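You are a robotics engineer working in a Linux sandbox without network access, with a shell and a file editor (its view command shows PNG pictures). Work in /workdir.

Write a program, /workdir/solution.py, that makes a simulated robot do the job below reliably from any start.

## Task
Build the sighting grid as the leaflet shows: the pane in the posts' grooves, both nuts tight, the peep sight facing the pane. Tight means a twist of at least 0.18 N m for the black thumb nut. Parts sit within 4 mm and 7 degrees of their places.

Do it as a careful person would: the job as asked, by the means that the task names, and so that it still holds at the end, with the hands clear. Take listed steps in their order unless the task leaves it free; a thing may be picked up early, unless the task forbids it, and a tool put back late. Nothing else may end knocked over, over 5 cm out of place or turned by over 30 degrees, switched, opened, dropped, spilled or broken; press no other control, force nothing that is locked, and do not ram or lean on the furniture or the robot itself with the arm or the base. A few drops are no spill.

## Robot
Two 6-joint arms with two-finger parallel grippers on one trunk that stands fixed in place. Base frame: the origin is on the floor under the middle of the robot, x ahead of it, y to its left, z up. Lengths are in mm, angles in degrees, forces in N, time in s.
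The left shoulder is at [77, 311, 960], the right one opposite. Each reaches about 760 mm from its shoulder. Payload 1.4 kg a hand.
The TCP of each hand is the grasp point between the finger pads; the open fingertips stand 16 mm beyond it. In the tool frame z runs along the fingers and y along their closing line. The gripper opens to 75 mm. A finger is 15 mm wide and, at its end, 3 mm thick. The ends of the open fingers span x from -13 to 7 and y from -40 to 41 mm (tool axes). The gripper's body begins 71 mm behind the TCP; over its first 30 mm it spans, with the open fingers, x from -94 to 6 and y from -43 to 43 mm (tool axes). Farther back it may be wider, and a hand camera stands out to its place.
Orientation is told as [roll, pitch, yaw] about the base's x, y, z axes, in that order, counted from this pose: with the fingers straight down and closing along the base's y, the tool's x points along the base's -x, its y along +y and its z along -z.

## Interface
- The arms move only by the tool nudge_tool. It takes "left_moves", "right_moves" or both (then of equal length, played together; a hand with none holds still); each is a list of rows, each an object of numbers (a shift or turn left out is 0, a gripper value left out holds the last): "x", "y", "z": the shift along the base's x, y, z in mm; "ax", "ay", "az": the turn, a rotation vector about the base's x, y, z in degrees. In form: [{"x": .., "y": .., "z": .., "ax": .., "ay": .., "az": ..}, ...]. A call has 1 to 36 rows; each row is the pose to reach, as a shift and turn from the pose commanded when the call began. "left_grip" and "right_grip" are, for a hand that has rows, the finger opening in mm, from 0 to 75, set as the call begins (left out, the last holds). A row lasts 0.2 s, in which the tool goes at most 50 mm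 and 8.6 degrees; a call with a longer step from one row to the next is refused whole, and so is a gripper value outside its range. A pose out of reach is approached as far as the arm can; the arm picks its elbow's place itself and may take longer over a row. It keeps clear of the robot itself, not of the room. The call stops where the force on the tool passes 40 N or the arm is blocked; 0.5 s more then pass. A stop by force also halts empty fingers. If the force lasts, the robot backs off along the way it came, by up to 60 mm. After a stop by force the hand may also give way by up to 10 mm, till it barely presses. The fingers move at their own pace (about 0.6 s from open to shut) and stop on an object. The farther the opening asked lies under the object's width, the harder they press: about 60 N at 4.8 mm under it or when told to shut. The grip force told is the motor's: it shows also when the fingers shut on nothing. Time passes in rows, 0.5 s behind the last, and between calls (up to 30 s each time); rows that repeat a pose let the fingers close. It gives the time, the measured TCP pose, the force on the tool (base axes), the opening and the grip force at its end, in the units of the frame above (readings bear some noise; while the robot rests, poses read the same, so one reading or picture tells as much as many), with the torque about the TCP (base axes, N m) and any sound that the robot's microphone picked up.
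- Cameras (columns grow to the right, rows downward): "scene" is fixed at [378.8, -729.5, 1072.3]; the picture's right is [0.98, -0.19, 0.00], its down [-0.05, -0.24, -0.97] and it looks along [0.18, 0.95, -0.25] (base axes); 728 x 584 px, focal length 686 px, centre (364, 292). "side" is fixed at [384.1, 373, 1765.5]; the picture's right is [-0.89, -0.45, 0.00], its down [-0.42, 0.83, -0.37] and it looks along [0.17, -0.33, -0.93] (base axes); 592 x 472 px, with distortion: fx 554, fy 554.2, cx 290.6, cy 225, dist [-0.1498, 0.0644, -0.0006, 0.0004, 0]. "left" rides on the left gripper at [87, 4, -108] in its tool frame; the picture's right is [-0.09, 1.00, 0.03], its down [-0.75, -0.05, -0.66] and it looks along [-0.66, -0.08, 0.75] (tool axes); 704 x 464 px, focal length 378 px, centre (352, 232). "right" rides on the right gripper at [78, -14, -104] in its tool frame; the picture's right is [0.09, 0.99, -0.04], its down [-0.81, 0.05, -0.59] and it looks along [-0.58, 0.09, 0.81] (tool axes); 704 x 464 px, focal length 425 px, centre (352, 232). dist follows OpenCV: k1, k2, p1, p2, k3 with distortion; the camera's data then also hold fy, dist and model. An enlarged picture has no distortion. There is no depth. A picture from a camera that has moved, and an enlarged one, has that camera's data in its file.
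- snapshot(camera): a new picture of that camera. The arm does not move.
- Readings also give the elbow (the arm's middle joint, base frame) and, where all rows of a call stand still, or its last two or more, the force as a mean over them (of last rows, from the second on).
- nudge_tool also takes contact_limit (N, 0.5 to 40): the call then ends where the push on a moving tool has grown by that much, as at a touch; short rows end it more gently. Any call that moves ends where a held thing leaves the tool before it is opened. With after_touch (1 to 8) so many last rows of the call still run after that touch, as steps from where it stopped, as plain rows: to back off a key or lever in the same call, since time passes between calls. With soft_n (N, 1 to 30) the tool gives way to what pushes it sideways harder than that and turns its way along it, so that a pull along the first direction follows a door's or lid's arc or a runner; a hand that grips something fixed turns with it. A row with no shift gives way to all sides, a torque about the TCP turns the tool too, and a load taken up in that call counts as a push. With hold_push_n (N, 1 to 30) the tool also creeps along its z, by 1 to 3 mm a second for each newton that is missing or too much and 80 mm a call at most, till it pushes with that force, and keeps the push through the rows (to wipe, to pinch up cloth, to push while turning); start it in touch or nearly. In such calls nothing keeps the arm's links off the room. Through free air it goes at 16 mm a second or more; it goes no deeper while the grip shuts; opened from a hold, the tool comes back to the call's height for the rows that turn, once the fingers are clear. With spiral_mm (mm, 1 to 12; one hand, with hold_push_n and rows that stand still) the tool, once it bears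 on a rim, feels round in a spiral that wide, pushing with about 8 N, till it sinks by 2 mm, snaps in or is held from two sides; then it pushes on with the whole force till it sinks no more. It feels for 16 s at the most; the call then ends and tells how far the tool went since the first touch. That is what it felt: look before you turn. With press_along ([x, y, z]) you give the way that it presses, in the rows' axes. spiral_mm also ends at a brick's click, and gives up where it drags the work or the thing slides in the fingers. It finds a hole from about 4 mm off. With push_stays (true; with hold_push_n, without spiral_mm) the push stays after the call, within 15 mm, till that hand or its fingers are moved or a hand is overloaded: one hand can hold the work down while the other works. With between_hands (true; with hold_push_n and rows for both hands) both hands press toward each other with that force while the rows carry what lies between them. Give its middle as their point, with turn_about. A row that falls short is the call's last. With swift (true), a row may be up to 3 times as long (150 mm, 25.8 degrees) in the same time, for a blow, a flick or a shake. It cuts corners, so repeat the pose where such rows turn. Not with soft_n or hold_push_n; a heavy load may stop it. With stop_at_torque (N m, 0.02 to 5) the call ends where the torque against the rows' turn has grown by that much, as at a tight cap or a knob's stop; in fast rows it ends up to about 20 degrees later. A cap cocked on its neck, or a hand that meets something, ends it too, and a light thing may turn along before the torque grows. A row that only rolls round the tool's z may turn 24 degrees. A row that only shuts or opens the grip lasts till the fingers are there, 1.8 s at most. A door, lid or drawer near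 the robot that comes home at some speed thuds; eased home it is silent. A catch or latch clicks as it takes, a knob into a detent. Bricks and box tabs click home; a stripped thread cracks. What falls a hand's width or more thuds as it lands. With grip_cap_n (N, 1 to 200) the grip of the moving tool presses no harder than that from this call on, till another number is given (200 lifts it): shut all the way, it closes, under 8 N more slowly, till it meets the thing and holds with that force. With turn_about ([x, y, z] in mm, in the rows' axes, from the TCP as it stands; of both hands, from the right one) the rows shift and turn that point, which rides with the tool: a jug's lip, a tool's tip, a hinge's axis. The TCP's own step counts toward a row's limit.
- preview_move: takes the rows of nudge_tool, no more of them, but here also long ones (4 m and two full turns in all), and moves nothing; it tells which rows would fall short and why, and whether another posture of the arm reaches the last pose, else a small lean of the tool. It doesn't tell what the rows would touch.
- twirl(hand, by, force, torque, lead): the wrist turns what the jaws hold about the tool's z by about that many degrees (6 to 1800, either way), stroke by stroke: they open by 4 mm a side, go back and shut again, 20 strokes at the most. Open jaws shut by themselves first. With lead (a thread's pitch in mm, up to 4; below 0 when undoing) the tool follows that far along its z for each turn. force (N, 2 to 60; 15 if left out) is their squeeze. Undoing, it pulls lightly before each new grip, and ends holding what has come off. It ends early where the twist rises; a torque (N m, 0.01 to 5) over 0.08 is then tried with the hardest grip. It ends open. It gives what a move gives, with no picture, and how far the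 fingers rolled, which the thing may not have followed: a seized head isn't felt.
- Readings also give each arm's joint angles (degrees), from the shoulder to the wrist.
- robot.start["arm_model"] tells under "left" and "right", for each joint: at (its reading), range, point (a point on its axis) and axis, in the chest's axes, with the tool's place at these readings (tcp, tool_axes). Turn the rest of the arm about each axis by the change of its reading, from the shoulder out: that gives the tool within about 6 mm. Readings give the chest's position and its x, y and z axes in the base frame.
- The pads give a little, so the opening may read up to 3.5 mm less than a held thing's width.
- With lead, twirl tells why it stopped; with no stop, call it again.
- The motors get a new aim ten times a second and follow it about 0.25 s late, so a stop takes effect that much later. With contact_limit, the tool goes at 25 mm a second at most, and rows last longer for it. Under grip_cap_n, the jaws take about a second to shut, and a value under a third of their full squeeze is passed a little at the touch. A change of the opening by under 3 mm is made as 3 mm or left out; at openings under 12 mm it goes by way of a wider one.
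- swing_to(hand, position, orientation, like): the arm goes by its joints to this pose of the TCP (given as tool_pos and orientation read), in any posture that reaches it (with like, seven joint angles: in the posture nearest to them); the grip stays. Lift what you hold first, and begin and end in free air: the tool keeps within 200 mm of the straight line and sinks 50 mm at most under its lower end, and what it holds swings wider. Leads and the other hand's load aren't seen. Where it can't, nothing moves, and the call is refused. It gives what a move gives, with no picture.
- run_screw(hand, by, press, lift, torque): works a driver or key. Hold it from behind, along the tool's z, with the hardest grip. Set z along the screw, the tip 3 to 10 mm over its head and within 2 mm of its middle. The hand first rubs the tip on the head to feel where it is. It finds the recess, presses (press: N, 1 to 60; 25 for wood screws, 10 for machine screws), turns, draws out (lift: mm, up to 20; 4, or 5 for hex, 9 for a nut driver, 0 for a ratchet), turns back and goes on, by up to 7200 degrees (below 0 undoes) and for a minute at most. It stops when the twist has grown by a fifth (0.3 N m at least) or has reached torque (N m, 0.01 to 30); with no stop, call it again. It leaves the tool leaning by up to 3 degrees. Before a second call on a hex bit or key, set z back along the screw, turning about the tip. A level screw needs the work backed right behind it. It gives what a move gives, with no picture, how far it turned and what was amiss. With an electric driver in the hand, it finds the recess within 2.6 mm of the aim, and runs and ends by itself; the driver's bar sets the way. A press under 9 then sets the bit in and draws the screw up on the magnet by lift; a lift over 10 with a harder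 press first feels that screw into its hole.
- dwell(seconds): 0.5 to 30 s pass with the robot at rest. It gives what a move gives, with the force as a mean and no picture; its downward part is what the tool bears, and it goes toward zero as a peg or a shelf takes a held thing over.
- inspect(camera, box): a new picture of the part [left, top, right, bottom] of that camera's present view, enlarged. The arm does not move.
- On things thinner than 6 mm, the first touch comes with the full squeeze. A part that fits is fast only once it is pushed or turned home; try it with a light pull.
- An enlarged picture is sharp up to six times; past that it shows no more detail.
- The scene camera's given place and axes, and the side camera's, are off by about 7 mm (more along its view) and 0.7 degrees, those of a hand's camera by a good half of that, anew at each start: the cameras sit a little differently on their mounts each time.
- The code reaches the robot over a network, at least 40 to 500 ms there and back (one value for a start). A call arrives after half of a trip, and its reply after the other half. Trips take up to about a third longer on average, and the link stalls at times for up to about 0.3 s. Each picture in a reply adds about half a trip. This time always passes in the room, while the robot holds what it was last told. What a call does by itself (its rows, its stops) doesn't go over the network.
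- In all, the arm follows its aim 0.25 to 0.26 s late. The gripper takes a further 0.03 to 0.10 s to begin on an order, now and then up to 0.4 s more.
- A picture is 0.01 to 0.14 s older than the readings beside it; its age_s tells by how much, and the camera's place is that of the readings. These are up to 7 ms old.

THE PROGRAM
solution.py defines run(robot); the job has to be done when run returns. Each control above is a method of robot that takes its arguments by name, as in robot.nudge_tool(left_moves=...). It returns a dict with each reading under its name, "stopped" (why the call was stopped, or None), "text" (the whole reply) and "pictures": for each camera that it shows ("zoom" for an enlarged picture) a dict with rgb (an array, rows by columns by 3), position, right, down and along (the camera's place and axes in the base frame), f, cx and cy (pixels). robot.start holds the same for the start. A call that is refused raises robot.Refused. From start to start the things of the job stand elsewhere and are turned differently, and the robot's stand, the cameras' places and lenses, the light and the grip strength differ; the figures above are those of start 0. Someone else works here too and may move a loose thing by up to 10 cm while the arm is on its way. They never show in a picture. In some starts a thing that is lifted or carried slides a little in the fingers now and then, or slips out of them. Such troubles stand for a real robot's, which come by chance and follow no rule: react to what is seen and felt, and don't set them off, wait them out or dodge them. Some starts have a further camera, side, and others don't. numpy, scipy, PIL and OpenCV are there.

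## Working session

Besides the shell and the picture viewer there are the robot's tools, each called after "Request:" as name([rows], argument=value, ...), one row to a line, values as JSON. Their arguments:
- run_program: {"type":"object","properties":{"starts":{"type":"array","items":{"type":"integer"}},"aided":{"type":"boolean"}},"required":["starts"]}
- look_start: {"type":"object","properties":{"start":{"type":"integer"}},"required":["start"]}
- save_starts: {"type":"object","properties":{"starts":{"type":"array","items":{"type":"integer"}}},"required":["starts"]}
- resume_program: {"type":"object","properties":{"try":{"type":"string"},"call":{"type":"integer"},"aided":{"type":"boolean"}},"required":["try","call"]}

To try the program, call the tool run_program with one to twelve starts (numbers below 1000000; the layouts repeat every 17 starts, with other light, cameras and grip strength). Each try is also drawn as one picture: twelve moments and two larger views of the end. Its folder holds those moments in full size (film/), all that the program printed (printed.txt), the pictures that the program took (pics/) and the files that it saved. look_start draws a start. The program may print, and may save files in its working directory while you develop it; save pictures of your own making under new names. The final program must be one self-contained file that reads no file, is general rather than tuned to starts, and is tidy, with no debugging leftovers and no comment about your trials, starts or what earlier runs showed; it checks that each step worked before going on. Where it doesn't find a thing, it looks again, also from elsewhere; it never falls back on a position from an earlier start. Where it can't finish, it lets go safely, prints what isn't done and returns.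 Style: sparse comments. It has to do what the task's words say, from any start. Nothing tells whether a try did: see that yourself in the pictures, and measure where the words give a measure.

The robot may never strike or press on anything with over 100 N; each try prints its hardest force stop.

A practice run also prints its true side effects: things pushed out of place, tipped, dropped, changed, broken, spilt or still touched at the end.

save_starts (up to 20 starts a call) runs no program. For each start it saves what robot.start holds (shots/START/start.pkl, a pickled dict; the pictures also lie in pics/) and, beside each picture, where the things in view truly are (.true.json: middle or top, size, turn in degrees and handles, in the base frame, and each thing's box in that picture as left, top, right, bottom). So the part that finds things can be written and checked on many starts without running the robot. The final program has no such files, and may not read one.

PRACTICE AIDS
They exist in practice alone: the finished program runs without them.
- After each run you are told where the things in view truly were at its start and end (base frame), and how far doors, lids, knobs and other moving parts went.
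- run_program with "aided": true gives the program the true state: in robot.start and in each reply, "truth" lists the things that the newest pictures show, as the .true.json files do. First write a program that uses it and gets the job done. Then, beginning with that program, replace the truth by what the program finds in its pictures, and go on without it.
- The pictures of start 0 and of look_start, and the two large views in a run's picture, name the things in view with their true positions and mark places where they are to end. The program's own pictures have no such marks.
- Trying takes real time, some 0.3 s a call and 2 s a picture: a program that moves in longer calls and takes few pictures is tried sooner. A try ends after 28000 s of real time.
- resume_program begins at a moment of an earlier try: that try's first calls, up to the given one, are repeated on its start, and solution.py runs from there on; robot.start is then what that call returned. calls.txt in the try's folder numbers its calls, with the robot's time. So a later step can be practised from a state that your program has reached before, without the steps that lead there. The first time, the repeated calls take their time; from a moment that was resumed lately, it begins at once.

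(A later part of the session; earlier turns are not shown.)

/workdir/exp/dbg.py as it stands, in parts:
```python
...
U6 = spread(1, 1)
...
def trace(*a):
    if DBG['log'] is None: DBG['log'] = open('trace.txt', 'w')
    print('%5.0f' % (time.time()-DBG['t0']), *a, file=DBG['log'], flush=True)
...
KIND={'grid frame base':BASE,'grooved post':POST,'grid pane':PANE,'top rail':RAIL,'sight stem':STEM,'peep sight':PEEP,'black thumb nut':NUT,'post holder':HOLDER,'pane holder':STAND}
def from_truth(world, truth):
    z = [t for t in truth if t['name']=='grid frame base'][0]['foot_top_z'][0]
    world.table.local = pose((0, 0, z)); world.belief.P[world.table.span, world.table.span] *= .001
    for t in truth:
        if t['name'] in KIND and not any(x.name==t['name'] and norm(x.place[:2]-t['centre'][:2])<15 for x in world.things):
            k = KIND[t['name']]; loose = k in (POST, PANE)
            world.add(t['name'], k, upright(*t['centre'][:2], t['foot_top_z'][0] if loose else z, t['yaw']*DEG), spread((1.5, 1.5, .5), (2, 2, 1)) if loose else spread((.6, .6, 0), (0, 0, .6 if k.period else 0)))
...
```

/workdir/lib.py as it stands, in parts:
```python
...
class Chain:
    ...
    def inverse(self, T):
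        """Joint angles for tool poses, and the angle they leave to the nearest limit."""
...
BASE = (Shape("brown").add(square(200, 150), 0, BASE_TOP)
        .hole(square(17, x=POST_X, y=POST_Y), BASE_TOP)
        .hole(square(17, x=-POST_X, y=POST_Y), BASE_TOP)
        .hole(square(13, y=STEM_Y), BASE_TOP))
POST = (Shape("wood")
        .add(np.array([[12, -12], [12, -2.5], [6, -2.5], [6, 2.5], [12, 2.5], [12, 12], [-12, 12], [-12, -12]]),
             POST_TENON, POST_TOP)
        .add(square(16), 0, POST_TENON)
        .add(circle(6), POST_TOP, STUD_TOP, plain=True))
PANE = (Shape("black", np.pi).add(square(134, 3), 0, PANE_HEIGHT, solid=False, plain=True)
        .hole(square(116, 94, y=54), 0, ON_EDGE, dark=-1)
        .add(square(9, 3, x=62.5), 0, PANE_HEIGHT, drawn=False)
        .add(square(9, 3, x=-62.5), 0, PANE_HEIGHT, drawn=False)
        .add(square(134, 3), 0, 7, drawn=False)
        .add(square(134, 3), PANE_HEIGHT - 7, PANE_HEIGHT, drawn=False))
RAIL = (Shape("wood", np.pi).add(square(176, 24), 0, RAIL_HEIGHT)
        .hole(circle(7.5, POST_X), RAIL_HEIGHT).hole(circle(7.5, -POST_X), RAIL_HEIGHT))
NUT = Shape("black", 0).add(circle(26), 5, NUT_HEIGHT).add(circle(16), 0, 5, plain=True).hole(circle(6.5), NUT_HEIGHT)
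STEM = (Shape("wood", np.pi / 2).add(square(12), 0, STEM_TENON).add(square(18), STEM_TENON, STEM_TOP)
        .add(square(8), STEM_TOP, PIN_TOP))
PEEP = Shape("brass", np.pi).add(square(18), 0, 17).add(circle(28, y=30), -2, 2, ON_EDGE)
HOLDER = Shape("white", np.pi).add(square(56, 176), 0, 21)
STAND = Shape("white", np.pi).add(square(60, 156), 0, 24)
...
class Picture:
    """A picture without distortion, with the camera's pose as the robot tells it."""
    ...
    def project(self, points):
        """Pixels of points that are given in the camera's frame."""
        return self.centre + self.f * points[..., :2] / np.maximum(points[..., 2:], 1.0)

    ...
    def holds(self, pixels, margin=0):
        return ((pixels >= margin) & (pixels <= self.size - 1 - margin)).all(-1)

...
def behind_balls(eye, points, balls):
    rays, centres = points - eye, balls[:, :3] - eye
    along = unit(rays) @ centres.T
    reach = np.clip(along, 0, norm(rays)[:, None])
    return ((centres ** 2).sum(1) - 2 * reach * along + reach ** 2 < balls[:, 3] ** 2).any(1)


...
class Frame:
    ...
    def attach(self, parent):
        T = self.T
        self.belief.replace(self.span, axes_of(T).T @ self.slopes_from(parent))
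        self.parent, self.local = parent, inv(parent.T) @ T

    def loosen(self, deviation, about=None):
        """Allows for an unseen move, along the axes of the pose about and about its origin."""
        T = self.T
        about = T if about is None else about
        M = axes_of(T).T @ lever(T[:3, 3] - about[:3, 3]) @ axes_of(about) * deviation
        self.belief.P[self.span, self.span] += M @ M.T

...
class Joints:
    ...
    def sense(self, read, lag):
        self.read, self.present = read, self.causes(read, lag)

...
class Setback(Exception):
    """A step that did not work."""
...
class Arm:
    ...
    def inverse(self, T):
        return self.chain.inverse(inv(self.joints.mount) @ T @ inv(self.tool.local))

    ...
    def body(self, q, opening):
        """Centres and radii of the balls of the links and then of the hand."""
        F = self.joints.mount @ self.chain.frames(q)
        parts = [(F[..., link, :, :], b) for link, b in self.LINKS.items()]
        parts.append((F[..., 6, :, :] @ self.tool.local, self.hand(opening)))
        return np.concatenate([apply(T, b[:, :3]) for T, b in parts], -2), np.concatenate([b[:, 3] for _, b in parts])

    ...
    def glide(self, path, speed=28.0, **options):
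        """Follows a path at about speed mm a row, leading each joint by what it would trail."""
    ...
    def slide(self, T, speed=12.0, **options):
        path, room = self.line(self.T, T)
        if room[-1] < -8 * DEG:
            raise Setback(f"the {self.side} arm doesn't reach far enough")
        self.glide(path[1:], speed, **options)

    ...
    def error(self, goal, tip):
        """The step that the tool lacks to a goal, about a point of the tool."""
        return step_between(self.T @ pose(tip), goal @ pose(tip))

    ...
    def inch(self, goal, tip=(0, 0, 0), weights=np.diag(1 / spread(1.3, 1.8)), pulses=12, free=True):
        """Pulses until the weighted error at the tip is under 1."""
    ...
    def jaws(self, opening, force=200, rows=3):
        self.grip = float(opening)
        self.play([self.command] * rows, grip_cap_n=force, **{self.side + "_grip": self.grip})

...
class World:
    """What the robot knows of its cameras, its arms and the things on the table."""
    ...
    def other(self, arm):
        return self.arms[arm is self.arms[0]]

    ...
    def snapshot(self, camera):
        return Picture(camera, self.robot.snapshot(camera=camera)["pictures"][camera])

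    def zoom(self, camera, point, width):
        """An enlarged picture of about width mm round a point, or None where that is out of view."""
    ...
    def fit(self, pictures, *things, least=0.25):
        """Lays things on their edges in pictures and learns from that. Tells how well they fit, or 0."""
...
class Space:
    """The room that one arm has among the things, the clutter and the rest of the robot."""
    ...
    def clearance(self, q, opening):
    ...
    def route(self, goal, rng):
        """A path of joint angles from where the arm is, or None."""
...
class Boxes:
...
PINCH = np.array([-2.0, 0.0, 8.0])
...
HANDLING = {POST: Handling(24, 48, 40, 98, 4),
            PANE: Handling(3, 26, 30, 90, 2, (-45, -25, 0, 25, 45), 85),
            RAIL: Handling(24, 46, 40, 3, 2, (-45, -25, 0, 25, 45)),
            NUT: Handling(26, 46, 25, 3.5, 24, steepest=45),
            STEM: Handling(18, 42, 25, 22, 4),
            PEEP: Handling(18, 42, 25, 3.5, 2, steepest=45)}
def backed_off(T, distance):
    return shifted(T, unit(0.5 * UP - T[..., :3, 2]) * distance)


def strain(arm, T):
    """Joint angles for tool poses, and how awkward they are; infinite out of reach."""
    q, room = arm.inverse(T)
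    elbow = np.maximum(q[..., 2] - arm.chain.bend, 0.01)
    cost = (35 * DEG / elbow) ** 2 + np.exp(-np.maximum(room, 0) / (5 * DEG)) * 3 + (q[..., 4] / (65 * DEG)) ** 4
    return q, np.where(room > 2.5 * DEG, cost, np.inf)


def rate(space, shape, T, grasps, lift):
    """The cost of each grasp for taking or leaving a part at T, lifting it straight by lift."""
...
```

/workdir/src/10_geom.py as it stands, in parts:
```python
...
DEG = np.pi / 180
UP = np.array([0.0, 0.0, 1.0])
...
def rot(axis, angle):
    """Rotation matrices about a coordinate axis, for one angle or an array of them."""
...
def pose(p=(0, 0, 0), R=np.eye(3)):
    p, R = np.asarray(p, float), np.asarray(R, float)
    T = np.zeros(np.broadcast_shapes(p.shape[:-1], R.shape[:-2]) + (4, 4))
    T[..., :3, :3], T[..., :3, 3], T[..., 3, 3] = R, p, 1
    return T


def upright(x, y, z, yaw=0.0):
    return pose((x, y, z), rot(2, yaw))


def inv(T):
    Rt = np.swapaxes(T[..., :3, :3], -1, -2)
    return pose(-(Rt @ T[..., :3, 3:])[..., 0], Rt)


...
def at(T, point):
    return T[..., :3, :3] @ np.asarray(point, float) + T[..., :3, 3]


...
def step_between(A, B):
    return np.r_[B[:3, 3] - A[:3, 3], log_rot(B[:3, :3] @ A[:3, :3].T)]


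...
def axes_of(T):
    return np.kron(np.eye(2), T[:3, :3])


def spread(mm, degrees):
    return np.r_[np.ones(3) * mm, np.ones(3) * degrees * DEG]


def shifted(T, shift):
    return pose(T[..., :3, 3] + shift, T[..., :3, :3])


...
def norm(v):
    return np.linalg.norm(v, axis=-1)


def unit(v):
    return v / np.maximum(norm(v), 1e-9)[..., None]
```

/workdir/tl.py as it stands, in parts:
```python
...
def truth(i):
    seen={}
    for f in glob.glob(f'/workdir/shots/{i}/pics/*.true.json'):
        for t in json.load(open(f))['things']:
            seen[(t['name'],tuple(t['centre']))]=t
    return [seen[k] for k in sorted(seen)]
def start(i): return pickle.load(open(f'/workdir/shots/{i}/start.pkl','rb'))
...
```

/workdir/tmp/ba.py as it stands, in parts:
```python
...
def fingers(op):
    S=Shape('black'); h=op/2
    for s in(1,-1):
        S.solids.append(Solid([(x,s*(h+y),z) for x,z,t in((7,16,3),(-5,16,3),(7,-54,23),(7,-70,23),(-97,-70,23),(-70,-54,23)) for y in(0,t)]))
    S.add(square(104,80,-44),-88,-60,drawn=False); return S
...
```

```bash
cd /workdir && cat src/50* src/60*
```

```text
class Setback(Exception):
    """A step that did not work."""


def balls(a, b, count, radius):
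    return np.c_[np.linspace(a, b, count), np.full(count, radius)]


class Arm:
    """Moves one soft arm along paths of true joint angles, against the friction of its joints."""

    STIFFNESS = np.array([35.0, 40.0, 30.0, 4.5, 4.5, 4.5])
    PULSE_GAIN = np.array([1.1, 1.2, 0.9, 0.6, 0.7, 0.75])
    PRELOAD = np.array([0.36, 0, 0, 0, 0, 0]) * DEG
    SUBSETS = np.array(list(itertools.product((0.0, 1.0), repeat=6))[1:])
    LINKS = {1: balls((0, 0, 0), (0, 0, 264), 7, 52),
             2: balls((-25, 0, 40), (0, 0, 252), 7, 52),
             3: np.vstack([balls((-30, 0, 15), (-68, 0, 74), 3, 44), [0, 0, 74, 40]])}

    def __init__(self, robot, side, belief):
        self.robot, self.side = robot, side
        self.chain = Chain(robot.start, side)
        self.joints = Joints(belief, self.chain)
        self.tool = Thing("palm", PALM, self.joints, deviation=spread(1.5, 0.5))
        told = self.told_pose(robot.start)
        self.view = Picture(side, robot.start["pictures"][side])
        self.camera = Frame(belief, self.tool, inv(told) @ self.view.told, spread((2.3, 2.3, 4.8), 0.27))
        self.fingers = {s: Thing("finger", shape, self.tool) for s, shape in FINGERS.items()}
        self.command = self.chain.inverse(told)[0]
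        self.bias, self.drag = np.zeros(6), np.zeros(6)
        self.load, self.grip = None, 75.0
        self.read(robot.start)

    def told_pose(self, reply):
        turn = Rotation.from_euler("xyz", reply[self.side + "_orientation"], degrees=True)
        return pose(reply[self.side + "_tool_pos"], turn.as_matrix() @ FINGERS_DOWN)

    def read(self, reply):
        q = self.chain.from_readings(reply[self.side + "_joint angles"])
        noise = spread(0.105, 0.058)
        J = self.chain.jacobian(q) / noise[:, None]
        error = step_between(self.chain.forward(q), self.told_pose(reply)) / noise
        q = q + np.linalg.solve(J.T @ J + np.eye(6) / noise[3] ** 2, J.T @ error)
        self.joints.sense(q, self.command - q)
        self.reply, self.opening = reply, reply[self.side + "_opening"]
        for side, finger in self.fingers.items():
            finger.local = pose((0, side * self.opening / 2, 0))

    @property
    def q(self):
        return self.joints.q

    @property
    def T(self):
        return self.tool.T

    def forward(self, q):
        return self.joints.mount @ self.chain.forward(q) @ self.tool.local

    def inverse(self, T):
        return self.chain.inverse(inv(self.joints.mount) @ T @ inv(self.tool.local))

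    def hand(self, opening):
        """Balls (x, y, z, radius) that fill the hand, in the tool's frame."""
        camera, half = self.camera.local[:3, 3], opening / 2
        finger = np.vstack([balls((5.5, 1.5, 14.5), (-3.5, 1.5, 14.5), 3, 1.5),
                            balls((5, 2.3, 8), (4.5, 3, -8), 4, 2.3),
                            balls((-8, 2, 9), (-42, 2, -38), 8, 2.0),
                            balls((1, 6, -20), (0, 17, -50), 4, 6.0),
                            balls((-50, 7, -50), (-88, 7, -60), 4, 7.0)]) + [0, half, 0, 0]
        width = max(28, half + 12)
        return np.vstack([finger, finger * [1, -1, 1, 1],
                          *(balls((x, -width, -75), (x, width, -75), 5, 19) for x in (-84, -57, -30, -4)),
                          balls((-44, 0, -100), (-44, 0, -170), 4, 35), [-82, 0, -102, 20],
                          balls((0, 0, -125), camera - (10, 0, 15), 6, 9), np.r_[camera - (-3, 0, 4), 17]])

    def body(self, q, opening):
        """Centres and radii of the balls of the links and then of the hand."""
        F = self.joints.mount @ self.chain.frames(q)
        parts = [(F[..., link, :, :], b) for link, b in self.LINKS.items()]
        parts.append((F[..., 6, :, :] @ self.tool.local, self.hand(opening)))
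        return np.concatenate([apply(T, b[:, :3]) for T, b in parts], -2), np.concatenate([b[:, 3] for _, b in parts])

    def rows_needed(self, path, mm, degrees):
        F = self.chain.forward(path)
        turn = norm(log_rot(F[1:, :3, :3] @ np.swapaxes(F[:-1, :3, :3], 1, 2)))
        return np.maximum.reduce([norm(np.diff(F[:, :3, 3], axis=0)) / mm, turn / (degrees * DEG),
                                  np.abs(np.diff(path, axis=0)).max(1) / (1.5 * degrees * DEG)])

    def play(self, commands, **options):
        """Sends commands for the motors, one to a row."""
        path = np.clip(np.vstack([self.command, commands]), self.chain.low, self.chain.high)
        counts = np.maximum(np.ceil(self.rows_needed(path, 47, 8.2)), 1).astype(int)
        path = np.vstack([np.linspace(a, b, n + 1)[1:] for a, b, n in zip(path, path[1:], counts)])
        for first in range(0, len(path), 36):
            part, origin = path[first:first + 36], self.chain.forward(self.command)
            rows = [dict(zip(("x", "y", "z", "ax", "ay", "az"), (step_between(origin, T) / spread(1, 1)).tolist()))
                    for T in self.chain.forward(part)]
            reply = self.robot.nudge_tool(**{self.side + "_moves": rows}, **options)
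            self.command = part[-1]
            self.read(reply)
            if reply["stopped"]:
                self.anchor()
                raise Setback(f"the {self.side} arm was stopped: {reply['stopped']}")

    def anchor(self):
        """Commands the present pose outright, so that the command is known again."""
        told = self.told_pose(self.reply)
        self.command = self.chain.inverse(told)[0]
        try:
            self.read(self.robot.swing_to(hand=self.side, position=self.reply[self.side + "_tool_pos"],
                                          orientation=self.reply[self.side + "_orientation"],
                                          like=self.reply[self.side + "_joint angles"]))
        except self.robot.Refused as refusal:
            trace("anchor refused", refusal)
            self.read(self.reply)

    def band(self, q):
        """The middle and half the width of the band of commands that leave the joints at rest at q."""
        weight = self.joints.weight(q)
        middle = self.joints.to_reading(q) - DEG * weight * [0, 0.032, 0.02, 0.11, 0, 0]
        return middle, DEG * ([0.56, 0.25, 0.55, 0.82, 0.72, 0.7] + np.abs(weight) * [0, 0.135, 0.075, 0, 0, 0]) + self.drag

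    def resting(self, q):
        return self.band(q)[0] + self.PRELOAD

    def glide(self, path, speed=28.0, **options):
        """Follows a path at about speed mm a row, leading each joint by what it would trail."""
        path = np.vstack([self.q, path])
        path = np.vstack([np.linspace(a, b, 2 + int(norm(b - a) / 0.1))[:-1] for a, b in zip(path, path[1:])] + [path[-1]])
        way = np.r_[0, np.cumsum(self.rows_needed(path, speed, min(6.5, speed / 2.5)) + 1e-9)]
        count = int(way[-1] + 2.5)
        pace = np.minimum(np.minimum(2 * np.arange(count) + 2, count - np.arange(count)), 4)
        marks = np.r_[0, np.cumsum(pace)] * way[-1] / pace.sum()
        path = np.stack([np.interp(marks, way, column) for column in path.T], 1)
        commands, lead = [], np.zeros(6)
        for q, step in zip(path[1:], np.diff(path, axis=0)):
            middle, half = self.band(q)
            lead = np.clip(lead + step / (0.1 * DEG), -1, 1)
            commands.append(middle + lead * half + step * [0.1, 0.1, 0.1, 0.6, 0.5, 0.5])
        self.play(commands + [middle + lead * half] * 2 + [middle + self.PRELOAD], **options)
        self.bias *= 0.3

    def line(self, A, B):
        """Joint angles along the straight way between two tool poses."""
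        step = step_between(A, B)
        count = 2 + int(norm(step / spread(8, 4)))
        return self.inverse(np.array([moved(A, step * s) for s in np.linspace(0, 1, count)]))

    def slide(self, T, speed=12.0, **options):
        path, room = self.line(self.T, T)
        if room[-1] < -8 * DEG:
            raise Setback(f"the {self.side} arm doesn't reach far enough")
        self.glide(path[1:], speed, **options)

    def pulse(self, step, free=True):
        """Knocks the joints on by a small step, and learns from how far they went if nothing touches."""
        before, way = self.q, np.sign(step)
        middle, half = self.band(before)
        peak = middle + self.bias + way * half + step / self.PULSE_GAIN
        rest = middle + self.PRELOAD + 0.6 * step
        self.play([np.where(way, self.command + (peak - self.command) / 0.6, rest), rest])
        gone = (self.q - before) * way
        miss = np.abs(way) * ((np.abs(step) - gone) / self.PULSE_GAIN + 0.08 * DEG * (gone < 0.05 * DEG))
        miss = np.clip(miss, -0.5 * DEG, (0.4 if free else 0.15) * DEG)
        self.bias = 0.88 * self.bias + 0.35 * way * miss
        self.drag = np.clip(self.drag + 0.1 * free * miss, -0.3 * DEG, 0.6 * DEG)
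        trace_pulse(self, step, gone * way)

    def error(self, goal, tip):
        """The step that the tool lacks to a goal, about a point of the tool."""
        return step_between(self.T @ pose(tip), goal @ pose(tip))

    def best_step(self, goal, tip, weights):
        """The step, of as few joints as will do, that is likely to leave the least error."""
        error = weights @ self.error(goal, tip)
        J = weights @ self.joints.jacobian(at(self.T, tip))
        effect = (J ** 2).sum(0)
        used = J * self.SUBSETS[:, None]
        steps = np.linalg.solve(np.swapaxes(used, 1, 2) @ used + np.diag(0.001 * effect), (error @ used)[..., None])[..., 0]
        scatter = (0.03 * steps) ** 2 + self.SUBSETS * (DEG * np.array([0.03, 0.04, 0.05, 0.02, 0.02, 0.02])) ** 2
        return steps[np.argmin(((steps @ J.T - error) ** 2).sum(1) + scatter @ effect)]

    def inch(self, goal, tip=(0, 0, 0), weights=np.diag(1 / spread(1.3, 1.8)), pulses=12, free=True):
        """Pulses until the weighted error at the tip is under 1."""
        for _ in range(pulses):
            if norm(weights @ self.error(goal, tip)) < 1:
                return True
            step = self.best_step(goal, tip, weights)
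            if np.abs(step).max() > 0.8 * DEG:
                self.glide([self.q + step], 12)
            else:
                self.pulse(0.85 * step, free)
        return norm(weights @ self.error(goal, tip)) < 1

    def jaws(self, opening, force=200, rows=3):
        self.grip = float(opening)
        self.play([self.command] * rows, grip_cap_n=force, **{self.side + "_grip": self.grip})

    def relax(self):
        self.play([self.resting(self.q)])
class World:
    """What the robot knows of its cameras, its arms and the things on the table."""

    def __init__(self, robot):
        self.robot, self.rng, self.belief = robot, np.random.default_rng(0), Belief()
        self.table = Frame(self.belief, None, pose((0, 0, 740)), spread((0, 0, 15), 0))
        self.arms = [Arm(robot, side, self.belief) for side in ("left", "right")]
        self.views = {name: Picture(name, robot.start["pictures"][name])
                      for name in ("scene", "side") if name in robot.start["pictures"]}
        self.fixed = list(self.views)
        self.cameras = {name: Frame(self.belief, None, view.told, spread((4.2, 4.2, 8.5), 0.48))
                        for name, view in self.views.items()}
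        for arm in self.arms:
            self.views[arm.side], self.cameras[arm.side] = arm.view, arm.camera
        self.things = []
        self.clutter = None

    def other(self, arm):
        return self.arms[arm is self.arms[0]]

    def add(self, name, shape, T, deviation):
        self.things.append(Thing(name, shape, self.table, inv(self.table.T) @ T, deviation))
        return self.things[-1]

    def snapshot(self, camera):
        return Picture(camera, self.robot.snapshot(camera=camera)["pictures"][camera])

    def zoom(self, camera, point, width):
        """An enlarged picture of about width mm round a point, or None where that is out of view."""
        view, local = self.views[camera], at(inv(self.cameras[camera].T), point)
        if local[2] < 30 or not view.holds(view.project(local), -0.2 * width * view.f / local[2]):
            return None
        size = view.size * max(width * view.f / local[2] / view.size[1], 1 / 6)
        if size[0] > 0.85 * view.size[0]:
            return self.snapshot(camera)
        corner = np.clip(view.through_lens(local) - size / 2, 0, view.size - size)
        box = [int(v) for v in (*corner, *(corner + size))]
        return Picture(camera, self.robot.inspect(camera=camera, box=box)["pictures"]["zoom"])

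    def blockers(self, camera):
        """The solids and the balls that may hide something from a camera."""
        solids = [(thing.shape, thing.T, -0.15) for thing in self.things]
        round_ones = []
        for arm in self.arms:
            T = arm.T
            solids += [(PALM, T, 2.0)] + [(f.shape, T @ f.local, 0.8) for f in arm.fingers.values()]
            centres, radii = arm.body(arm.q, arm.opening)
            round_ones.append(np.c_[centres, radii][radii > (30 if arm.side == camera else 8)])
        return solids, np.vstack(round_ones)

    def outlines(self, pictures, thing):
        found = []
        for picture in pictures:
            solids, round_ones = self.blockers(picture.camera) if thing in self.things else ([], np.zeros((0, 4)))
            found.append(Outline(picture, self.cameras[picture.camera].T, thing.shape, thing.T, solids, round_ones))
            found[-1].thing = thing
        return [outline for outline in found if len(outline) >= 10]

    def fit(self, pictures, *things, least=0.25):
        """Lays things on their edges in pictures and learns from that. Tells how well they fit, or 0."""
        for arm in self.arms:
            arm.joints.wander()
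        outlines = [o for thing in things for o in self.outlines(pictures, thing)]
        if not outlines:
            return 0.0

        def slopes(o):
            return o.thing.slopes_from(self.cameras[o.picture.camera])

        before, root = self.belief.state(), self.belief.root()
        total = root @ best_shift(outlines, [o.flow @ (slopes(o) @ root) for o in outlines], self.rng)
        self.belief.correct(total)
        outlines = [(o, slopes(o)) for thing in things for o in self.outlines(pictures, thing)]
        for o, _ in outlines:
            o.search(7)
        for width in (3.0, 2.0, 1.5, 1.2, 1.0, 1.0):
            information, pull, fits = np.zeros_like(root), np.zeros(len(root)), []
            for o, J in outlines:
                o.place(self.cameras[o.picture.camera].T, o.thing.T)
                H, g, quality = o.evidence(width)
                if quality > least or width > 1.2:
                    information, pull = information + J.T @ H @ J, pull + J.T @ g
                    fits.append(quality)
            P = self.belief.given(information)
            step = P @ (pull + information @ total) - total
            self.belief.correct(step)
            total += step
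        trace_fit(self, things, [o for o, _ in outlines], before)
        if not fits:
            self.belief.restore(before)
            return 0.0
        self.belief.P = P
        return max(fits)
```

```bash
cd /workdir && cat src/70* exp/dbg.py exp/e7.py build.sh tl.py
```

```text
class Space:
    """The room that one arm has among the things, the clutter and the rest of the robot."""

    TRUNK = [((-80, -440, 795), (165, 440, 880)), ((-60, -50, 880), (50, 50, 1700)),
             ((10, 250, 880), (120, 350, 1000)), ((10, -350, 880), (120, -250, 1000))]

    def __init__(self, world, arm, without=(), alone=False):
        self.arm, self.floor, self.clutter = arm, world.table.place[2], world.clutter
        boxes = [(np.eye(4), *np.array(box, float)) for box in self.TRUNK]
        boxes += [(thing.T, *box) for thing in world.things if thing is not arm.load and thing not in without
                  for box in thing.shape.boxes]
        self.boxes = Boxes(boxes)
        other = world.other(arm)
        self.others = None if alone else np.c_[other.body(other.q, other.opening)]
        self.load = None
        if arm.load and arm.load not in without:
            self.load = apply(arm.load.local, arm.load.shape.sketch)

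    def gap(self, points):
        gap = np.minimum(self.boxes.distance(points), points[..., 2] - self.floor)
        if self.clutter:
            gap = np.minimum(gap, self.clutter.distance(points))
        if self.others is not None:
            near = cdist(points.reshape(-1, 3), self.others[:, :3]) - self.others[:, 3]
            gap = np.minimum(gap, near.min(1).reshape(gap.shape) - 12)
        return gap

    def clearance(self, q, opening):
        centres, radii = self.arm.body(q, opening)
        gap = (self.gap(centres[:, 4:]) - radii[4:]).min(1)
        folded = norm(centres[:, :9] - centres[:, -1:]).min(1) - 60
        if self.load is not None:
            points = apply(self.arm.forward(q), self.load)
            gap = np.minimum(gap, self.gap(points).min(1))
            folded = np.minimum(folded, norm(centres[:, :7, None] - points[:, None]).min((1, 2)) - 55)
        return np.minimum(gap, folded)

    def route(self, goal, rng):
        """A path of joint angles from where the arm is, or None."""
        arm, ends = self.arm, np.array([self.arm.q, goal])
        at_ends = self.clearance(ends, arm.opening)
        scale = np.array([450, 450, 380, 270, 220, 110])

        def free(a, b, margin):
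            q = np.linspace(a, b, 2 + int(norm((b - a) * scale) / 14))
            needed = np.minimum((at_ends - 1.5 + 0.12 * norm((q[:, None] - ends) * scale)).min(1), margin)
            return all((self.clearance(q[k::3], arm.opening) >= needed[k::3]).all() for k in range(min(3, len(q))))

        for margin in (24, 12):
            if free(*ends, margin):
                return ends[1:]
            trees = [[[end]] for end in ends]
            for attempt in range(160):
                tree, other = trees[attempt % 2], trees[1 - attempt % 2]
                path = tree[rng.integers(len(tree))] if attempt > 20 else tree[0]
                blend = path[-1] + (other[0][0] - path[-1]) * rng.random() ** 2 * 0.6
                step = np.r_[0, 0, rng.uniform(20, 180), 0, 0, 0] + rng.normal(size=6) * spread(10 + attempt / 2, 6 + attempt / 8)
                q = np.clip(arm.inverse(moved(arm.forward(blend), step))[0], arm.chain.low + 0.06, arm.chain.high - 0.06)
                q[2] = max(q[2], arm.chain.bend + 20 * DEG)
                if not free(path[-1], q, margin):
                    continue
                tree.append(path + [q])
                for rest in sorted(other, key=lambda p: norm(np.diff(p + [q], axis=0) * scale).sum())[:5]:
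                    if free(q, rest[-1], margin):
                        whole = tree[-1] + rest[::-1]
                        return np.array(whole[::-1] if attempt % 2 else whole)[1:]
        return None


class Boxes:
    def __init__(self, boxes):
        frames = inv(np.array([T @ pose((low + high) / 2) for T, low, high in boxes]))
        self.turn, self.shift = np.float32(frames[:, :3, :3].transpose(2, 1, 0).reshape(3, -1)), np.float32(frames[:, :3, 3].T)
        self.half = np.float32([(high - low) / 2 for _, low, high in boxes]).T

    def distance(self, points):
        local = (np.float32(points).reshape(-1, 3) @ self.turn).reshape(-1, *self.half.shape) + self.shift
        beyond = np.maximum(np.abs(local) - self.half, 0)
        return np.sqrt((beyond * beyond).sum(1).min(1)).reshape(points.shape[:-1])


PINCH = np.array([-2.0, 0.0, 8.0])


def grasp(x, z, azimuth, tilt):
    """The tool's pose in a thing's frame when the fingertips reach down to z, closing level."""
    R = rot(2, azimuth) @ rot(1, -tilt) @ FINGERS_DOWN
    lowest = ((FINGER_SLOPE[:4] - PINCH) @ R[2]).min()
    return pose((x, 0, z - lowest), R) @ pose(-PINCH)


class Handling:
    """How a kind of part is held."""

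    def __init__(self, width, opening, force, depth, azimuths, sites=(0,), steepest=75):
        self.width, self.opening, self.force, self.depth = width, opening, force, depth
        ways = np.array(list(itertools.product(sites, np.arange(azimuths) * 2 * np.pi / azimuths,
                                               np.arange(-45, steepest + 1, 5) * DEG)))
        self.grasps = np.array([grasp(x, depth, azimuth, tilt) for x, azimuth, tilt in ways])
        self.costs = (ways[:, 0] / 60) ** 2 + 0.2 * (ways[:, 2] - 0.6) ** 2


HANDLING = {POST: Handling(24, 48, 40, 98, 4),
            PANE: Handling(3, 26, 30, 90, 2, (-45, -25, 0, 25, 45), 85),
            RAIL: Handling(24, 46, 40, 3, 2, (-45, -25, 0, 25, 45)),
            NUT: Handling(26, 46, 25, 3.5, 24, steepest=45),
            STEM: Handling(18, 42, 25, 22, 4),
            PEEP: Handling(18, 42, 25, 3.5, 2, steepest=45)}


def backed_off(T, distance):
    return shifted(T, unit(0.5 * UP - T[..., :3, 2]) * distance)


def strain(arm, T):
    """Joint angles for tool poses, and how awkward they are; infinite out of reach."""
    q, room = arm.inverse(T)
    elbow = np.maximum(q[..., 2] - arm.chain.bend, 0.01)
    cost = (35 * DEG / elbow) ** 2 + np.exp(-np.maximum(room, 0) / (5 * DEG)) * 3 + (q[..., 4] / (65 * DEG)) ** 4
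    return q, np.where(room > 2.5 * DEG, cost, np.inf)


def rate(space, shape, T, grasps, lift):
    """The cost of each grasp for taking or leaving a part at T, lifting it straight by lift."""
    opening, tool = HANDLING[shape].opening, T @ grasps
    q, cost = strain(space.arm, np.stack([tool, shifted(tool, lift * UP), backed_off(tool, 25), backed_off(tool, 50)], -3))
    cost = cost @ [0.45, 0.45, 0.05, 0.05]
    good = np.isfinite(cost)
    if good.any():
        gap = space.clearance(q[good].reshape(-1, 6), opening).reshape(-1, 4).min(1)
        hand = space.arm.hand(opening)
        own = Boxes([(np.eye(4), *box) for box in shape.boxes]).distance(apply(grasps, hand[:, :3])) - hand[:, 3]
        gap = np.minimum(gap, np.broadcast_to(own.min(-1), cost.shape)[good])
        cost[good] += np.where(gap > 1.5, 2 * np.exp(-gap / 3), np.inf)
    return cost
import pickle, time
np.set_printoptions(precision=2, suppress=True, linewidth=200)
U6 = spread(1, 1)
DBG = dict(n=0, draw=True, t0=time.time(), log=None)
def trace(*a):
    if DBG['log'] is None: DBG['log'] = open('trace.txt', 'w')
    print('%5.0f' % (time.time()-DBG['t0']), *a, file=DBG['log'], flush=True)
def trace_fit(world, things, outlines, before):
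    DBG['n'] += 1
    now = world.belief.state(); world.belief.restore(before); T0 = things[0].T; world.belief.restore(now)
    trace('  fit', DBG['n'], things[0].name, ' '.join('%s:%d/%.2f' % (o.picture.camera, len(o), o.quality) for o in outlines), step_between(T0, things[0].T)/U6)
    if not DBG['draw']: return
    for o in outlines:
        p = o.picture
        if not hasattr(p, 'drawn'): p.drawn = p.rgb[..., ::-1].copy(); p.file = 'fit%03d_%s_%d.jpg' % (DBG['n'], p.camera, p.f)
        for u, v in o.pixels: cv2.circle(p.drawn, (int(u*16), int(v*16)), 12, (255, 0, 255), -1, 16, 4)
        cv2.imwrite(p.file, p.drawn)
KIND={'grid frame base':BASE,'grooved post':POST,'grid pane':PANE,'top rail':RAIL,'sight stem':STEM,'peep sight':PEEP,'black thumb nut':NUT,'post holder':HOLDER,'pane holder':STAND}
def from_truth(world, truth):
    z = [t for t in truth if t['name']=='grid frame base'][0]['foot_top_z'][0]
    world.table.local = pose((0, 0, z)); world.belief.P[world.table.span, world.table.span] *= .001
    for t in truth:
        if t['name'] in KIND and not any(x.name==t['name'] and norm(x.place[:2]-t['centre'][:2])<15 for x in world.things):
            k = KIND[t['name']]; loose = k in (POST, PANE)
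            world.add(t['name'], k, upright(*t['centre'][:2], t['foot_top_z'][0] if loose else z, t['yaw']*DEG), spread((1.5, 1.5, .5), (2, 2, 1)) if loose else spread((.6, .6, 0), (0, 0, .6 if k.period else 0)))
DBG['pulses'] = []
def trace_pulse(arm, step, gone): DBG['pulses'].append((step, gone))
def run(robot):
    w = World(robot); from_truth(w, robot.start['truth']); rng = np.random.default_rng(0)
    base = [t for t in w.things if t.shape is BASE][0]
    for a in w.arms:
        w.fit([a.view], *a.fingers.values())
        pass
        a.glide([np.array([35 if a.side=='left' else -35, 6, 90, 84, 0, 0])*DEG])
    for c in w.fixed:
        p = w.snapshot(c)
        for t in [base]+[t for t in w.things if t is not base]: w.fit([p], t)
    for a in w.arms[1:]:
        for p, t in (((430, -60, 960), 35), ((470, -20, 930), 25), ((570, -60, 940), 55)):
            T = pose(p, rot(2, .5)@rot(1, -t*DEG)@FINGERS_DOWN)
            a.glide([a.inverse(T)[0]]); trace('glide', a.error(T, (0, 0, 0))/U6, (a.q-a.inverse(T)[0])/DEG)
            p = w.snapshot(a.side)
            for t in [base]+[t for t in w.things if t is not base]: w.fit([p], t)
            for i in range(6):
                G = moved(T, rng.normal(size=6)*spread(10, 1)) if i % 2 == 0 else moved(G, rng.normal(size=6)*spread(1, .2))
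                if i % 2 == 0: a.slide(G); trace(' slide', a.error(G, (0, 0, 0))/U6, (a.q-a.inverse(G)[0])/DEG)
                E = []; tip = -100*T[2, :3]; d = a.joints.jacobian(at(a.T, tip))[:3, 1]; S = np.eye(6); S[:2, 2] = -d[:2]/d[2]; tol = S/spread((.4, .4, 2.5), 1.8)[:, None]
                for k in range(20):
                    E.append(norm(tol@a.error(G, tip)))
                    if E[-1] < 1: break
                    a.inch(G, tip, tol, 1)
                trace('  inch', np.round(E, 1))
            trace(a.drag/DEG, a.bias/DEG)
    pickle.dump(DBG['pulses'], open('data.pkl', 'wb'))
#!/bin/bash
cd /workdir
python3 - "$@" <<'P'
import sys,glob
parts=[open(f).read().strip('\n') for f in sorted(glob.glob('src/*.py'))]
open('lib.py','w').write('\n\n\n'.join(parts)+'\n')
parts+=[open(f).read().strip('\n') for f in sys.argv[1:]]
open('solution.py','w').write('\n\n\n'.join(parts)+'\n')
P
python3 -m py_compile solution.py
import json,glob,pickle,numpy as np
def truth(i):
    seen={}
    for f in glob.glob(f'/workdir/shots/{i}/pics/*.true.json'):
        for t in json.load(open(f))['things']:
            seen[(t['name'],tuple(t['centre']))]=t
    return [seen[k] for k in sorted(seen)]
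def start(i): return pickle.load(open(f'/workdir/shots/{i}/start.pkl','rb'))
import cv2
def mont(files,out,cols=3,w=600,label=True):
    ims=[]
    for f in files:
        im=cv2.imread(f) if isinstance(f,str) else f
        im=cv2.resize(im,(w,int(w*im.shape[0]/im.shape[1])),interpolation=cv2.INTER_AREA if w<im.shape[1] else cv2.INTER_CUBIC)
        if label and isinstance(f,str): cv2.putText(im,f.split('/')[-1][:-4],(4,16),0,0.5,(0,255,255),1)
        ims.append(im)
    h=max(i.shape[0] for i in ims)
    ims=[np.vstack([i,np.zeros((h-i.shape[0],w,3),np.uint8)]) for i in ims]
    while len(ims)%cols: ims.append(ims[0]*0)
    cv2.imwrite(out,np.vstack([np.hstack(ims[i:i+cols]) for i in range(0,len(ims),cols)]))
def scatter(x,y,c=None,title='',w=640,h=400):
    x,y=np.asarray(x,float),np.asarray(y,float); im=np.full((h,w,3),255,np.uint8)
    X=lambda v:int(45+(v-x.min())/(np.ptp(x)+1e-9)*(w-60)); Y=lambda v:int(h-25-(v-y.min())/(np.ptp(y)+1e-9)*(h-45))
    def ticks(v):
        s=10**np.floor(np.log10(np.ptp(v)/3+1e-9)); s*=1 if np.ptp(v)/s<10 else 2 if np.ptp(v)/s<18 else 5
        return np.arange(np.ceil(v.min()/s),v.max()/s)*s
    for t in ticks(x): cv2.line(im,(X(t),0),(X(t),h-20),(220,)*3); cv2.putText(im,'%g'%round(t,4),(X(t)-10,h-5),0,.4,(0,0,0))
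    for t in ticks(y): cv2.line(im,(40,Y(t)),(w,Y(t)),(220,)*3); cv2.putText(im,'%g'%round(t,4),(2,Y(t)+4),0,.4,(0,0,0))
    C=[(0,0,255),(0,150,0),(255,0,0),(0,0,0),(200,0,200),(0,160,255)]
    for i in range(len(x)): cv2.circle(im,(X(x[i]),Y(y[i])),3,C[0 if c is None else int(c[i])%6],-1,16)
    cv2.putText(im,title,(50,14),0,.5,(0,0,0)); return im
```

View /workdir/start0/pics/000_scene.png

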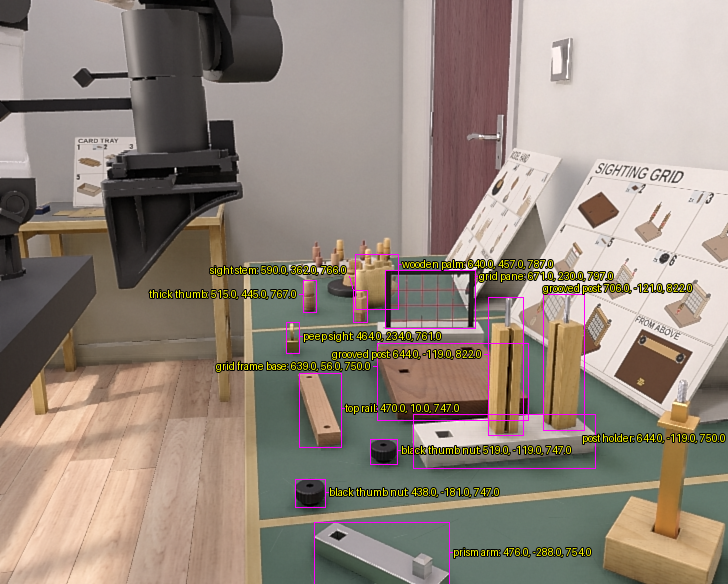

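View /workdir/start0/pics/000_side.png

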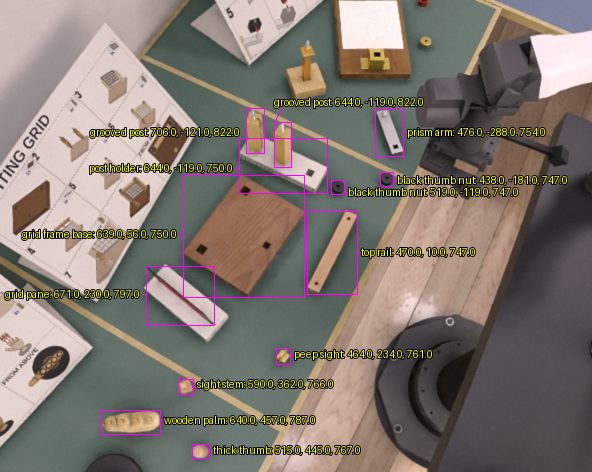

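```bash
cd /workdir && cat tmp/pl2.py && ls runs && python3 - <<'E'
from tl import *
for i in (1,3):
    for t in truth(i): print(i,t['name'],t['centre'],t.get('size'),t['yaw'],t['foot_top_z'])
E
```

```text
from lib import *; from tl import *
import lib
exec(open('exp/dbg.py').read())
class R: pass
def world(i):
    r=R(); r.start=start(i); w=World(r); tr=truth(i); from_truth(w,tr)
    for t in tr:
        if t['name'] not in KIND and t['name']!='leaflet': w.add(t['name'],Shape('x').add(square(*t['size'][:2]),0,t['size'][2],drawn=False),upright(*t['centre'][:2],t['foot_top_z'][0],t['yaw']*DEG),np.zeros(6))
    return w
def desc(G): return 't%d x%d'%(round(np.arctan2(-G[2,0],-G[2,2])/DEG),round(at(G,PINCH)[0]))
for i in list(range(1,17))+[17,0]:
    w=world(i); g=lambda s:[t for t in w.things if t.shape is s]; B=g(BASE)[0].T; out=[]; t0=time.time()
    z=BASE_TOP-POST_TENON; socks=[B@upright(-73,48,z,0),B@upright(73,48,z,np.pi)]; top=z+POST_TOP; studs=[B@upright(s*73,48,top+15) for s in(-1,1)]
    def best(things,targets,lift,l0=30):
        res=[]
        for t in things:
            H=HANDLING[t.shape]; n=1 if t.shape is POST else 24 if t.shape is NUT else round(2*np.pi/t.shape.period)
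            for a in w.arms:
                S=Space(w,a,[t],True); c0=rate(S,t.shape,t.T,H.grasps,l0)
                for k,Q in enumerate(targets):
                    if t.shape is NUT: c1=rate(S,t.shape,Q,H.grasps,lift).reshape(24,-1); c1=np.array([np.roll(c1,-j,0).ravel() for j in range(24)])
                    else: c1=rate(S,t.shape,(Q@pose(R=rot(2,np.arange(n)*2*np.pi/n)))[:,None],H.grasps,lift)
                    c=.5*c0+c1+H.costs; j=np.unravel_index(c.argmin(),c.shape)
                    res.append((c[j],a.side[0],desc(H.grasps[j[1]]),c0.min(),c1.min(),t,k))
        b=min(res,key=lambda r:r[0]); t,k=b[5:]
        out.append('%s %.1f %s %s'%(t.name[-4:],*b[:3]) if b[0]<4 else '**%s %.1f pick %s put %s'%(t.name[-4:],b[0],*('%.1f/%.1f'%tuple(min(r[m] for r in res if r[1]==h) for h in 'lr') for m in(3,4))))
        t.local=inv(w.table.T)@targets.pop(k); things.remove(t)
    P=g(POST); best(P,socks,22); best(P,socks,22)
    best(g(PANE),[B@upright(0,48,22)],116); best(g(RAIL),[B@upright(0,48,top)],35)
    N=g(NUT); best(N,studs,20); 
    if N: best(N,studs,20)
    best(g(STEM),[B@upright(0,-52,8)],20); best(g(PEEP),[B@upright(0,-52,52)],15)
    print(i,int(B[0,3]),' | '.join(out))
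print(time.time()-t0)
002_start4
003_start5
007_start1
008_start1
008_start13
009_start3
010_start13
011_start13
012_start13
013_start13
014_start13
015_start13
016_start13
017_start13
018_start1
018_start13
019_start13
1 black thumb nut [228.0, -233.0, 743.0] [26.0, 26.0, 16.0] -17.0 [735.0, 751.0]
1 black thumb nut [342.0, -300.0, 743.0] [26.0, 26.0, 16.0] 54.0 [735.0, 751.0]
1 brass column [451.0, -377.0, 812.0] [24.0, 24.0, 142.0] -85.0 [741.0, 883.0]
1 column holder [451.0, -377.0, 749.0] [70.0, 70.0, 28.0] -85.0 [735.0, 763.0]
1 grid frame base [432.0, 0.0, 746.0] [200.0, 150.0, 22.0] -97.0 [735.0, 757.0]
1 grid pane [448.0, -192.0, 793.0] [134.0, 3.0, 108.0] -16.0 [739.0, 847.0]
1 grooved post [365.0, 156.0, 818.0] [24.0, 24.0, 155.0] 165.0 [740.0, 895.0]
1 grooved post [427.0, 152.0, 818.0] [24.0, 24.0, 155.0] 9.0 [740.0, 895.0]
1 pane holder [448.0, -190.0, 747.0] [60.0, 156.0, 24.0] -106.0 [735.0, 759.0]
1 peep sight [230.0, 59.0, 757.0] [28.0, 18.0, 44.0] -57.0 [735.0, 779.0]
1 post holder [427.0, 152.0, 746.0] [56.0, 176.0, 21.0] -93.0 [735.0, 756.0]
1 prism arm [257.0, -380.0, 750.0] [107.0, 26.0, 29.0] -130.0 [735.0, 764.0]
1 sight stem [257.0, 134.0, 762.0] [18.0, 18.0, 53.0] 79.0 [735.0, 788.0]
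1 thick thumb [280.0, 362.0, 763.0] [23.0, 23.0, 56.0] -73.0 [735.0, 791.0]
1 top rail [263.0, -72.0, 743.0] [176.0, 24.0, 15.0] -90.0 [735.0, 750.0]
1 wooden palm [454.0, 304.0, 783.0] [102.0, 33.0, 95.0] -126.0 [735.0, 830.0]
3 black thumb nut [175.0, 119.0, 754.0] [26.0, 26.0, 16.0] 167.0 [746.0, 762.0]
3 black thumb nut [267.0, -72.0, 754.0] [26.0, 26.0, 16.0] 112.0 [746.0, 762.0]
3 brass column [409.0, -214.0, 823.0] [24.0, 24.0, 142.0] -58.0 [752.0, 894.0]
3 column holder [409.0, -214.0, 760.0] [70.0, 70.0, 28.0] -58.0 [746.0, 774.0]
3 grid frame base [370.0, 143.0, 757.0] [200.0, 150.0, 22.0] -89.0 [746.0, 768.0]
3 grid pane [330.0, 298.0, 804.0] [134.0, 3.0, 108.0] 176.0 [750.0, 858.0]
3 grooved post [419.0, -60.0, 828.0] [24.0, 24.0, 155.0] 66.0 [751.0, 906.0]
3 grooved post [469.0, -97.0, 828.0] [24.0, 24.0, 155.0] -126.0 [751.0, 906.0]
3 lucida board [380.0, -442.0, 774.0] [230.0, 160.0, 56.0] -68.0 [746.0, 802.0]
3 pane holder [330.0, 296.0, 758.0] [60.0, 156.0, 24.0] 86.0 [746.0, 770.0]
3 peep sight [223.0, 341.0, 768.0] [28.0, 18.0, 44.0] 115.0 [746.0, 789.0]
3 prism arm [233.0, -255.0, 760.0] [107.0, 26.0, 29.0] -51.0 [746.0, 775.0]
3 sight stem [369.0, 355.0, 772.0] [18.0, 18.0, 53.0] 40.0 [746.0, 799.0]
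3 thick thumb [355.0, 527.0, 774.0] [23.0, 23.0, 56.0] -102.0 [746.0, 802.0]
3 top rail [218.0, 142.0, 753.0] [176.0, 24.0, 15.0] -85.0 [746.0, 761.0]
3 wooden palm [402.0, 452.0, 793.0] [102.0, 33.0, 95.0] -91.0 [746.0, 841.0]
```

```bash
cd /workdir && cat > src/80_work.py <<'E'
class Worker:
    """Looks at things, takes them and sets them down."""

    def __init__(self, robot):
        self.world = World(robot)
        self.rng = self.world.rng

    def travel(self, arm, q, opening=None):
        if opening is not None and abs(opening - arm.grip) > 1:
            arm.jaws(opening)
        path = Space(self.world, arm).route(q, self.rng)
        if path is None:
            raise Setback(f"the {arm.side} arm finds no free way")
        arm.glide(path)

    def park(self, arm):
        q = np.array([-35 * arm.chain.sense[0], 6, 90, 84, 0, 0]) * DEG
        if norm(arm.q - q) > 5 * DEG:
            self.travel(arm, q)

    def watch(self, arm, point, busy):
        """Points the idle hand's camera at a point, clear of the other arm's postures in busy."""
        count, worker = 500, self.world.other(arm)
        centres, radii = worker.body(busy, 50)
        taken = np.c_[centres.reshape(-1, 3), np.tile(radii, len(busy))]
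        taken = taken[taken[:, 3] > 8]
        eyes = arm.chain.root + self.rng.uniform((60, -220, -110), (400, 220, 160), (count, 3))
        along = unit(point - eyes)
        right = unit(np.cross(along, UP))
        R = np.stack([right, np.cross(along, right), along], -1)
        R = R @ rot(2, self.rng.normal(0, 0.4, count)) @ rot(0, self.rng.uniform(8, 16, count) * DEG)
        T = np.concatenate([[arm.camera.T], pose(eyes, R)])
        q, cost = strain(arm, T @ inv(arm.camera.local))
        local = at(inv(T), point)
        cost += norm(local) / 150 + 0.3 * norm(q - arm.q) + 2 * np.abs(unit(point - T[:, :3, 3])[:, 1])
        cost[0] -= 1.5
        good = np.flatnonzero(np.isfinite(cost) & arm.view.holds(arm.view.project(local), 90))
        space = Space(self.world, arm)
        for i in good[np.argsort(cost[good])]:
            centres, radii = arm.body(q[i], 75)
            apart = (cdist(centres, taken[:, :3]) - radii[:, None] - taken[:, 3]).min()
            hidden = behind_balls(T[i, :3, 3], point[None], taken + [0, 0, 0, 8])[0]
            if apart > 70 and not hidden and space.clearance(q[i:i + 1], 75)[0] > 35:
                return self.travel(arm, q[i], 75) if i else None
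        self.park(arm)

    def look(self, things, point, width, cameras=None):
        """Fits each thing in enlarged pictures round a point. Tells how well each was seen."""
        pictures = [self.world.zoom(camera, point, width) for camera in cameras or self.world.cameras]
        return [self.world.fit([p for p in pictures if p], thing) for thing in things]

    def pick(self, arm, thing, G, lift):
        world, how = self.world, HANDLING[thing.shape]
        self.travel(arm, arm.inverse(backed_off(thing.T @ G, 50))[0], how.opening)
        picture = world.snapshot(arm.side)
        world.fit([picture], *arm.fingers.values())
        if world.fit([picture], thing) < 0.3:
            raise Setback(f"the {thing.name} is not where it was")
        arm.slide(backed_off(thing.T @ G, 22))
        world.fit([world.snapshot(arm.side)], thing)
        arm.slide(backed_off(thing.T @ G, 1))
        world.fit([world.snapshot(arm.side)], thing)
        goal = thing.T @ G
        arm.inch(goal, PINCH, axes_of(goal).T / spread((2, 1, 2), 2)[:, None], 6)
        trace("at grasp", axes_of(goal).T @ arm.error(goal, PINCH) / U6)
        arm.jaws(0, how.force)
        trace("opening", arm.opening, arm.reply[arm.side + "_gripper_force"])
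        if not -4 < arm.opening - how.width < 2.5:
            raise Setback(f"the fingers missed the {thing.name}")
        thing.attach(arm.tool)
        arm.load = thing
        thing.loosen(spread(1, 1.5), arm.T @ pose(PINCH))
        world.fit([world.snapshot(arm.side)], thing)
        arm.slide(shifted(arm.T, lift * UP), 8)
        thing.loosen(spread(1, 1.5), arm.T @ pose(PINCH))
        world.fit([world.snapshot(arm.side)], thing)
        trace("in hand", step_between(pose(PINCH), thing.local @ G @ pose(PINCH)) / U6, arm.opening)
E
cat >> exp/dbg.py <<'E'
def aided(robot):
    W = Worker(robot); w = W.world; tr = robot.start['truth']
    for a in w.arms: w.fit([a.view], *a.fingers.values())
    for a in w.arms: a.glide([np.array([35 if a.side=='left' else -35, 6, 90, 84, 0, 0])*DEG])
    pics = []
    for c in w.cameras:
        r = robot.snapshot(camera=c); tr = tr + r['truth']; pics.append(Picture(c, r['pictures'][c]))
    from_truth(w, tr)
    w.clutter = Boxes([(upright(*t['centre'], t['yaw']*DEG), -np.array(t['size'])/2, np.array(t['size'])/2) for t in tr if t['name'] not in KIND and t['name'] != 'leaflet'])
    for p in pics[:len(w.fixed)]:
        for t in sorted(w.things, key=lambda t: -t.shape.radius): w.fit([p], t)
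    return W, w, lambda s: [t for t in w.things if t.shape is s]
def keep(p, name):
    cv2.imwrite(name+'.png', p.rgb[..., ::-1]); return p
E
cat > exp/e9.py <<'E'
def run(robot):
    W, w, g = aided(robot); B = g(BASE)[0]; out = []
    def close(name, cam, point, width, things):
        p = w.zoom(cam, point, width)
        if p is None: return
        keep(p, name)
        for t in things: w.fit([p], t)
        for k in ('smooth', 'edge_distance', 'drawn'): p.__dict__.pop(k, None)
        out.append((name, p.__dict__, w.cameras[cam].T, [(t.name, t.T) for t in things]))
    for shape, arm in ((POST, w.arms[0]), (STEM, w.arms[0]), (PEEP, w.arms[0]), (RAIL, w.arms[1]), (NUT, w.arms[1]), (PANE, w.arms[1])):
        t = g(shape)[0]; H = HANDLING[shape]; o = w.other(arm); n = t.name.split()[-1]
        c = rate(Space(w, arm, [t], True), shape, t.T, H.grasps, 35)+H.costs; G = H.grasps[c.argmin()]
        trace('PICK', t.name, c.min())
        W.watch(o, t.middle, arm.inverse(np.array([t.T@G, backed_off(t.T@G, 50)]))[0])
        W.travel(arm, arm.inverse(backed_off(t.T@G, 50))[0], H.opening)
        top = {POST: (0, 0, 138), STEM: (0, 0, 45), PEEP: (0, 0, 22), RAIL: (73, 0, 15), NUT: (0, 0, 8), PANE: (60, 0, 100)}[shape]
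        close(n+'_top', arm.side, at(t.T, top), 50, [t])
        W.pick(arm, t, G, 35); home = shifted(arm.T, -35*UP)
        foot = {RAIL: (73, 0, 0), PANE: (60, 0, 5)}.get(shape, (0, 0, 8))
        for cam in ('scene', o.side): close(n+'_foot_'+cam, cam, at(t.T, foot), 40, [t])
        if shape in (POST, PANE):
            host = g(HOLDER if shape is POST else STAND)[0]
        arm.slide(shifted(home, 22*UP)); arm.inch(shifted(home, 20*UP), inv(G)[:3, 3]); arm.slide(home, 6)
        trace('down', arm.error(home, PINCH)/U6)
        arm.jaws(H.opening); arm.load = None; t.attach(w.table)
        arm.slide(backed_off(arm.T, 50))
    pickle.dump(out, open('data.pkl', 'wb'))
E
./build.sh exp/dbg.py exp/e9.py
```

```text
(no output)
```

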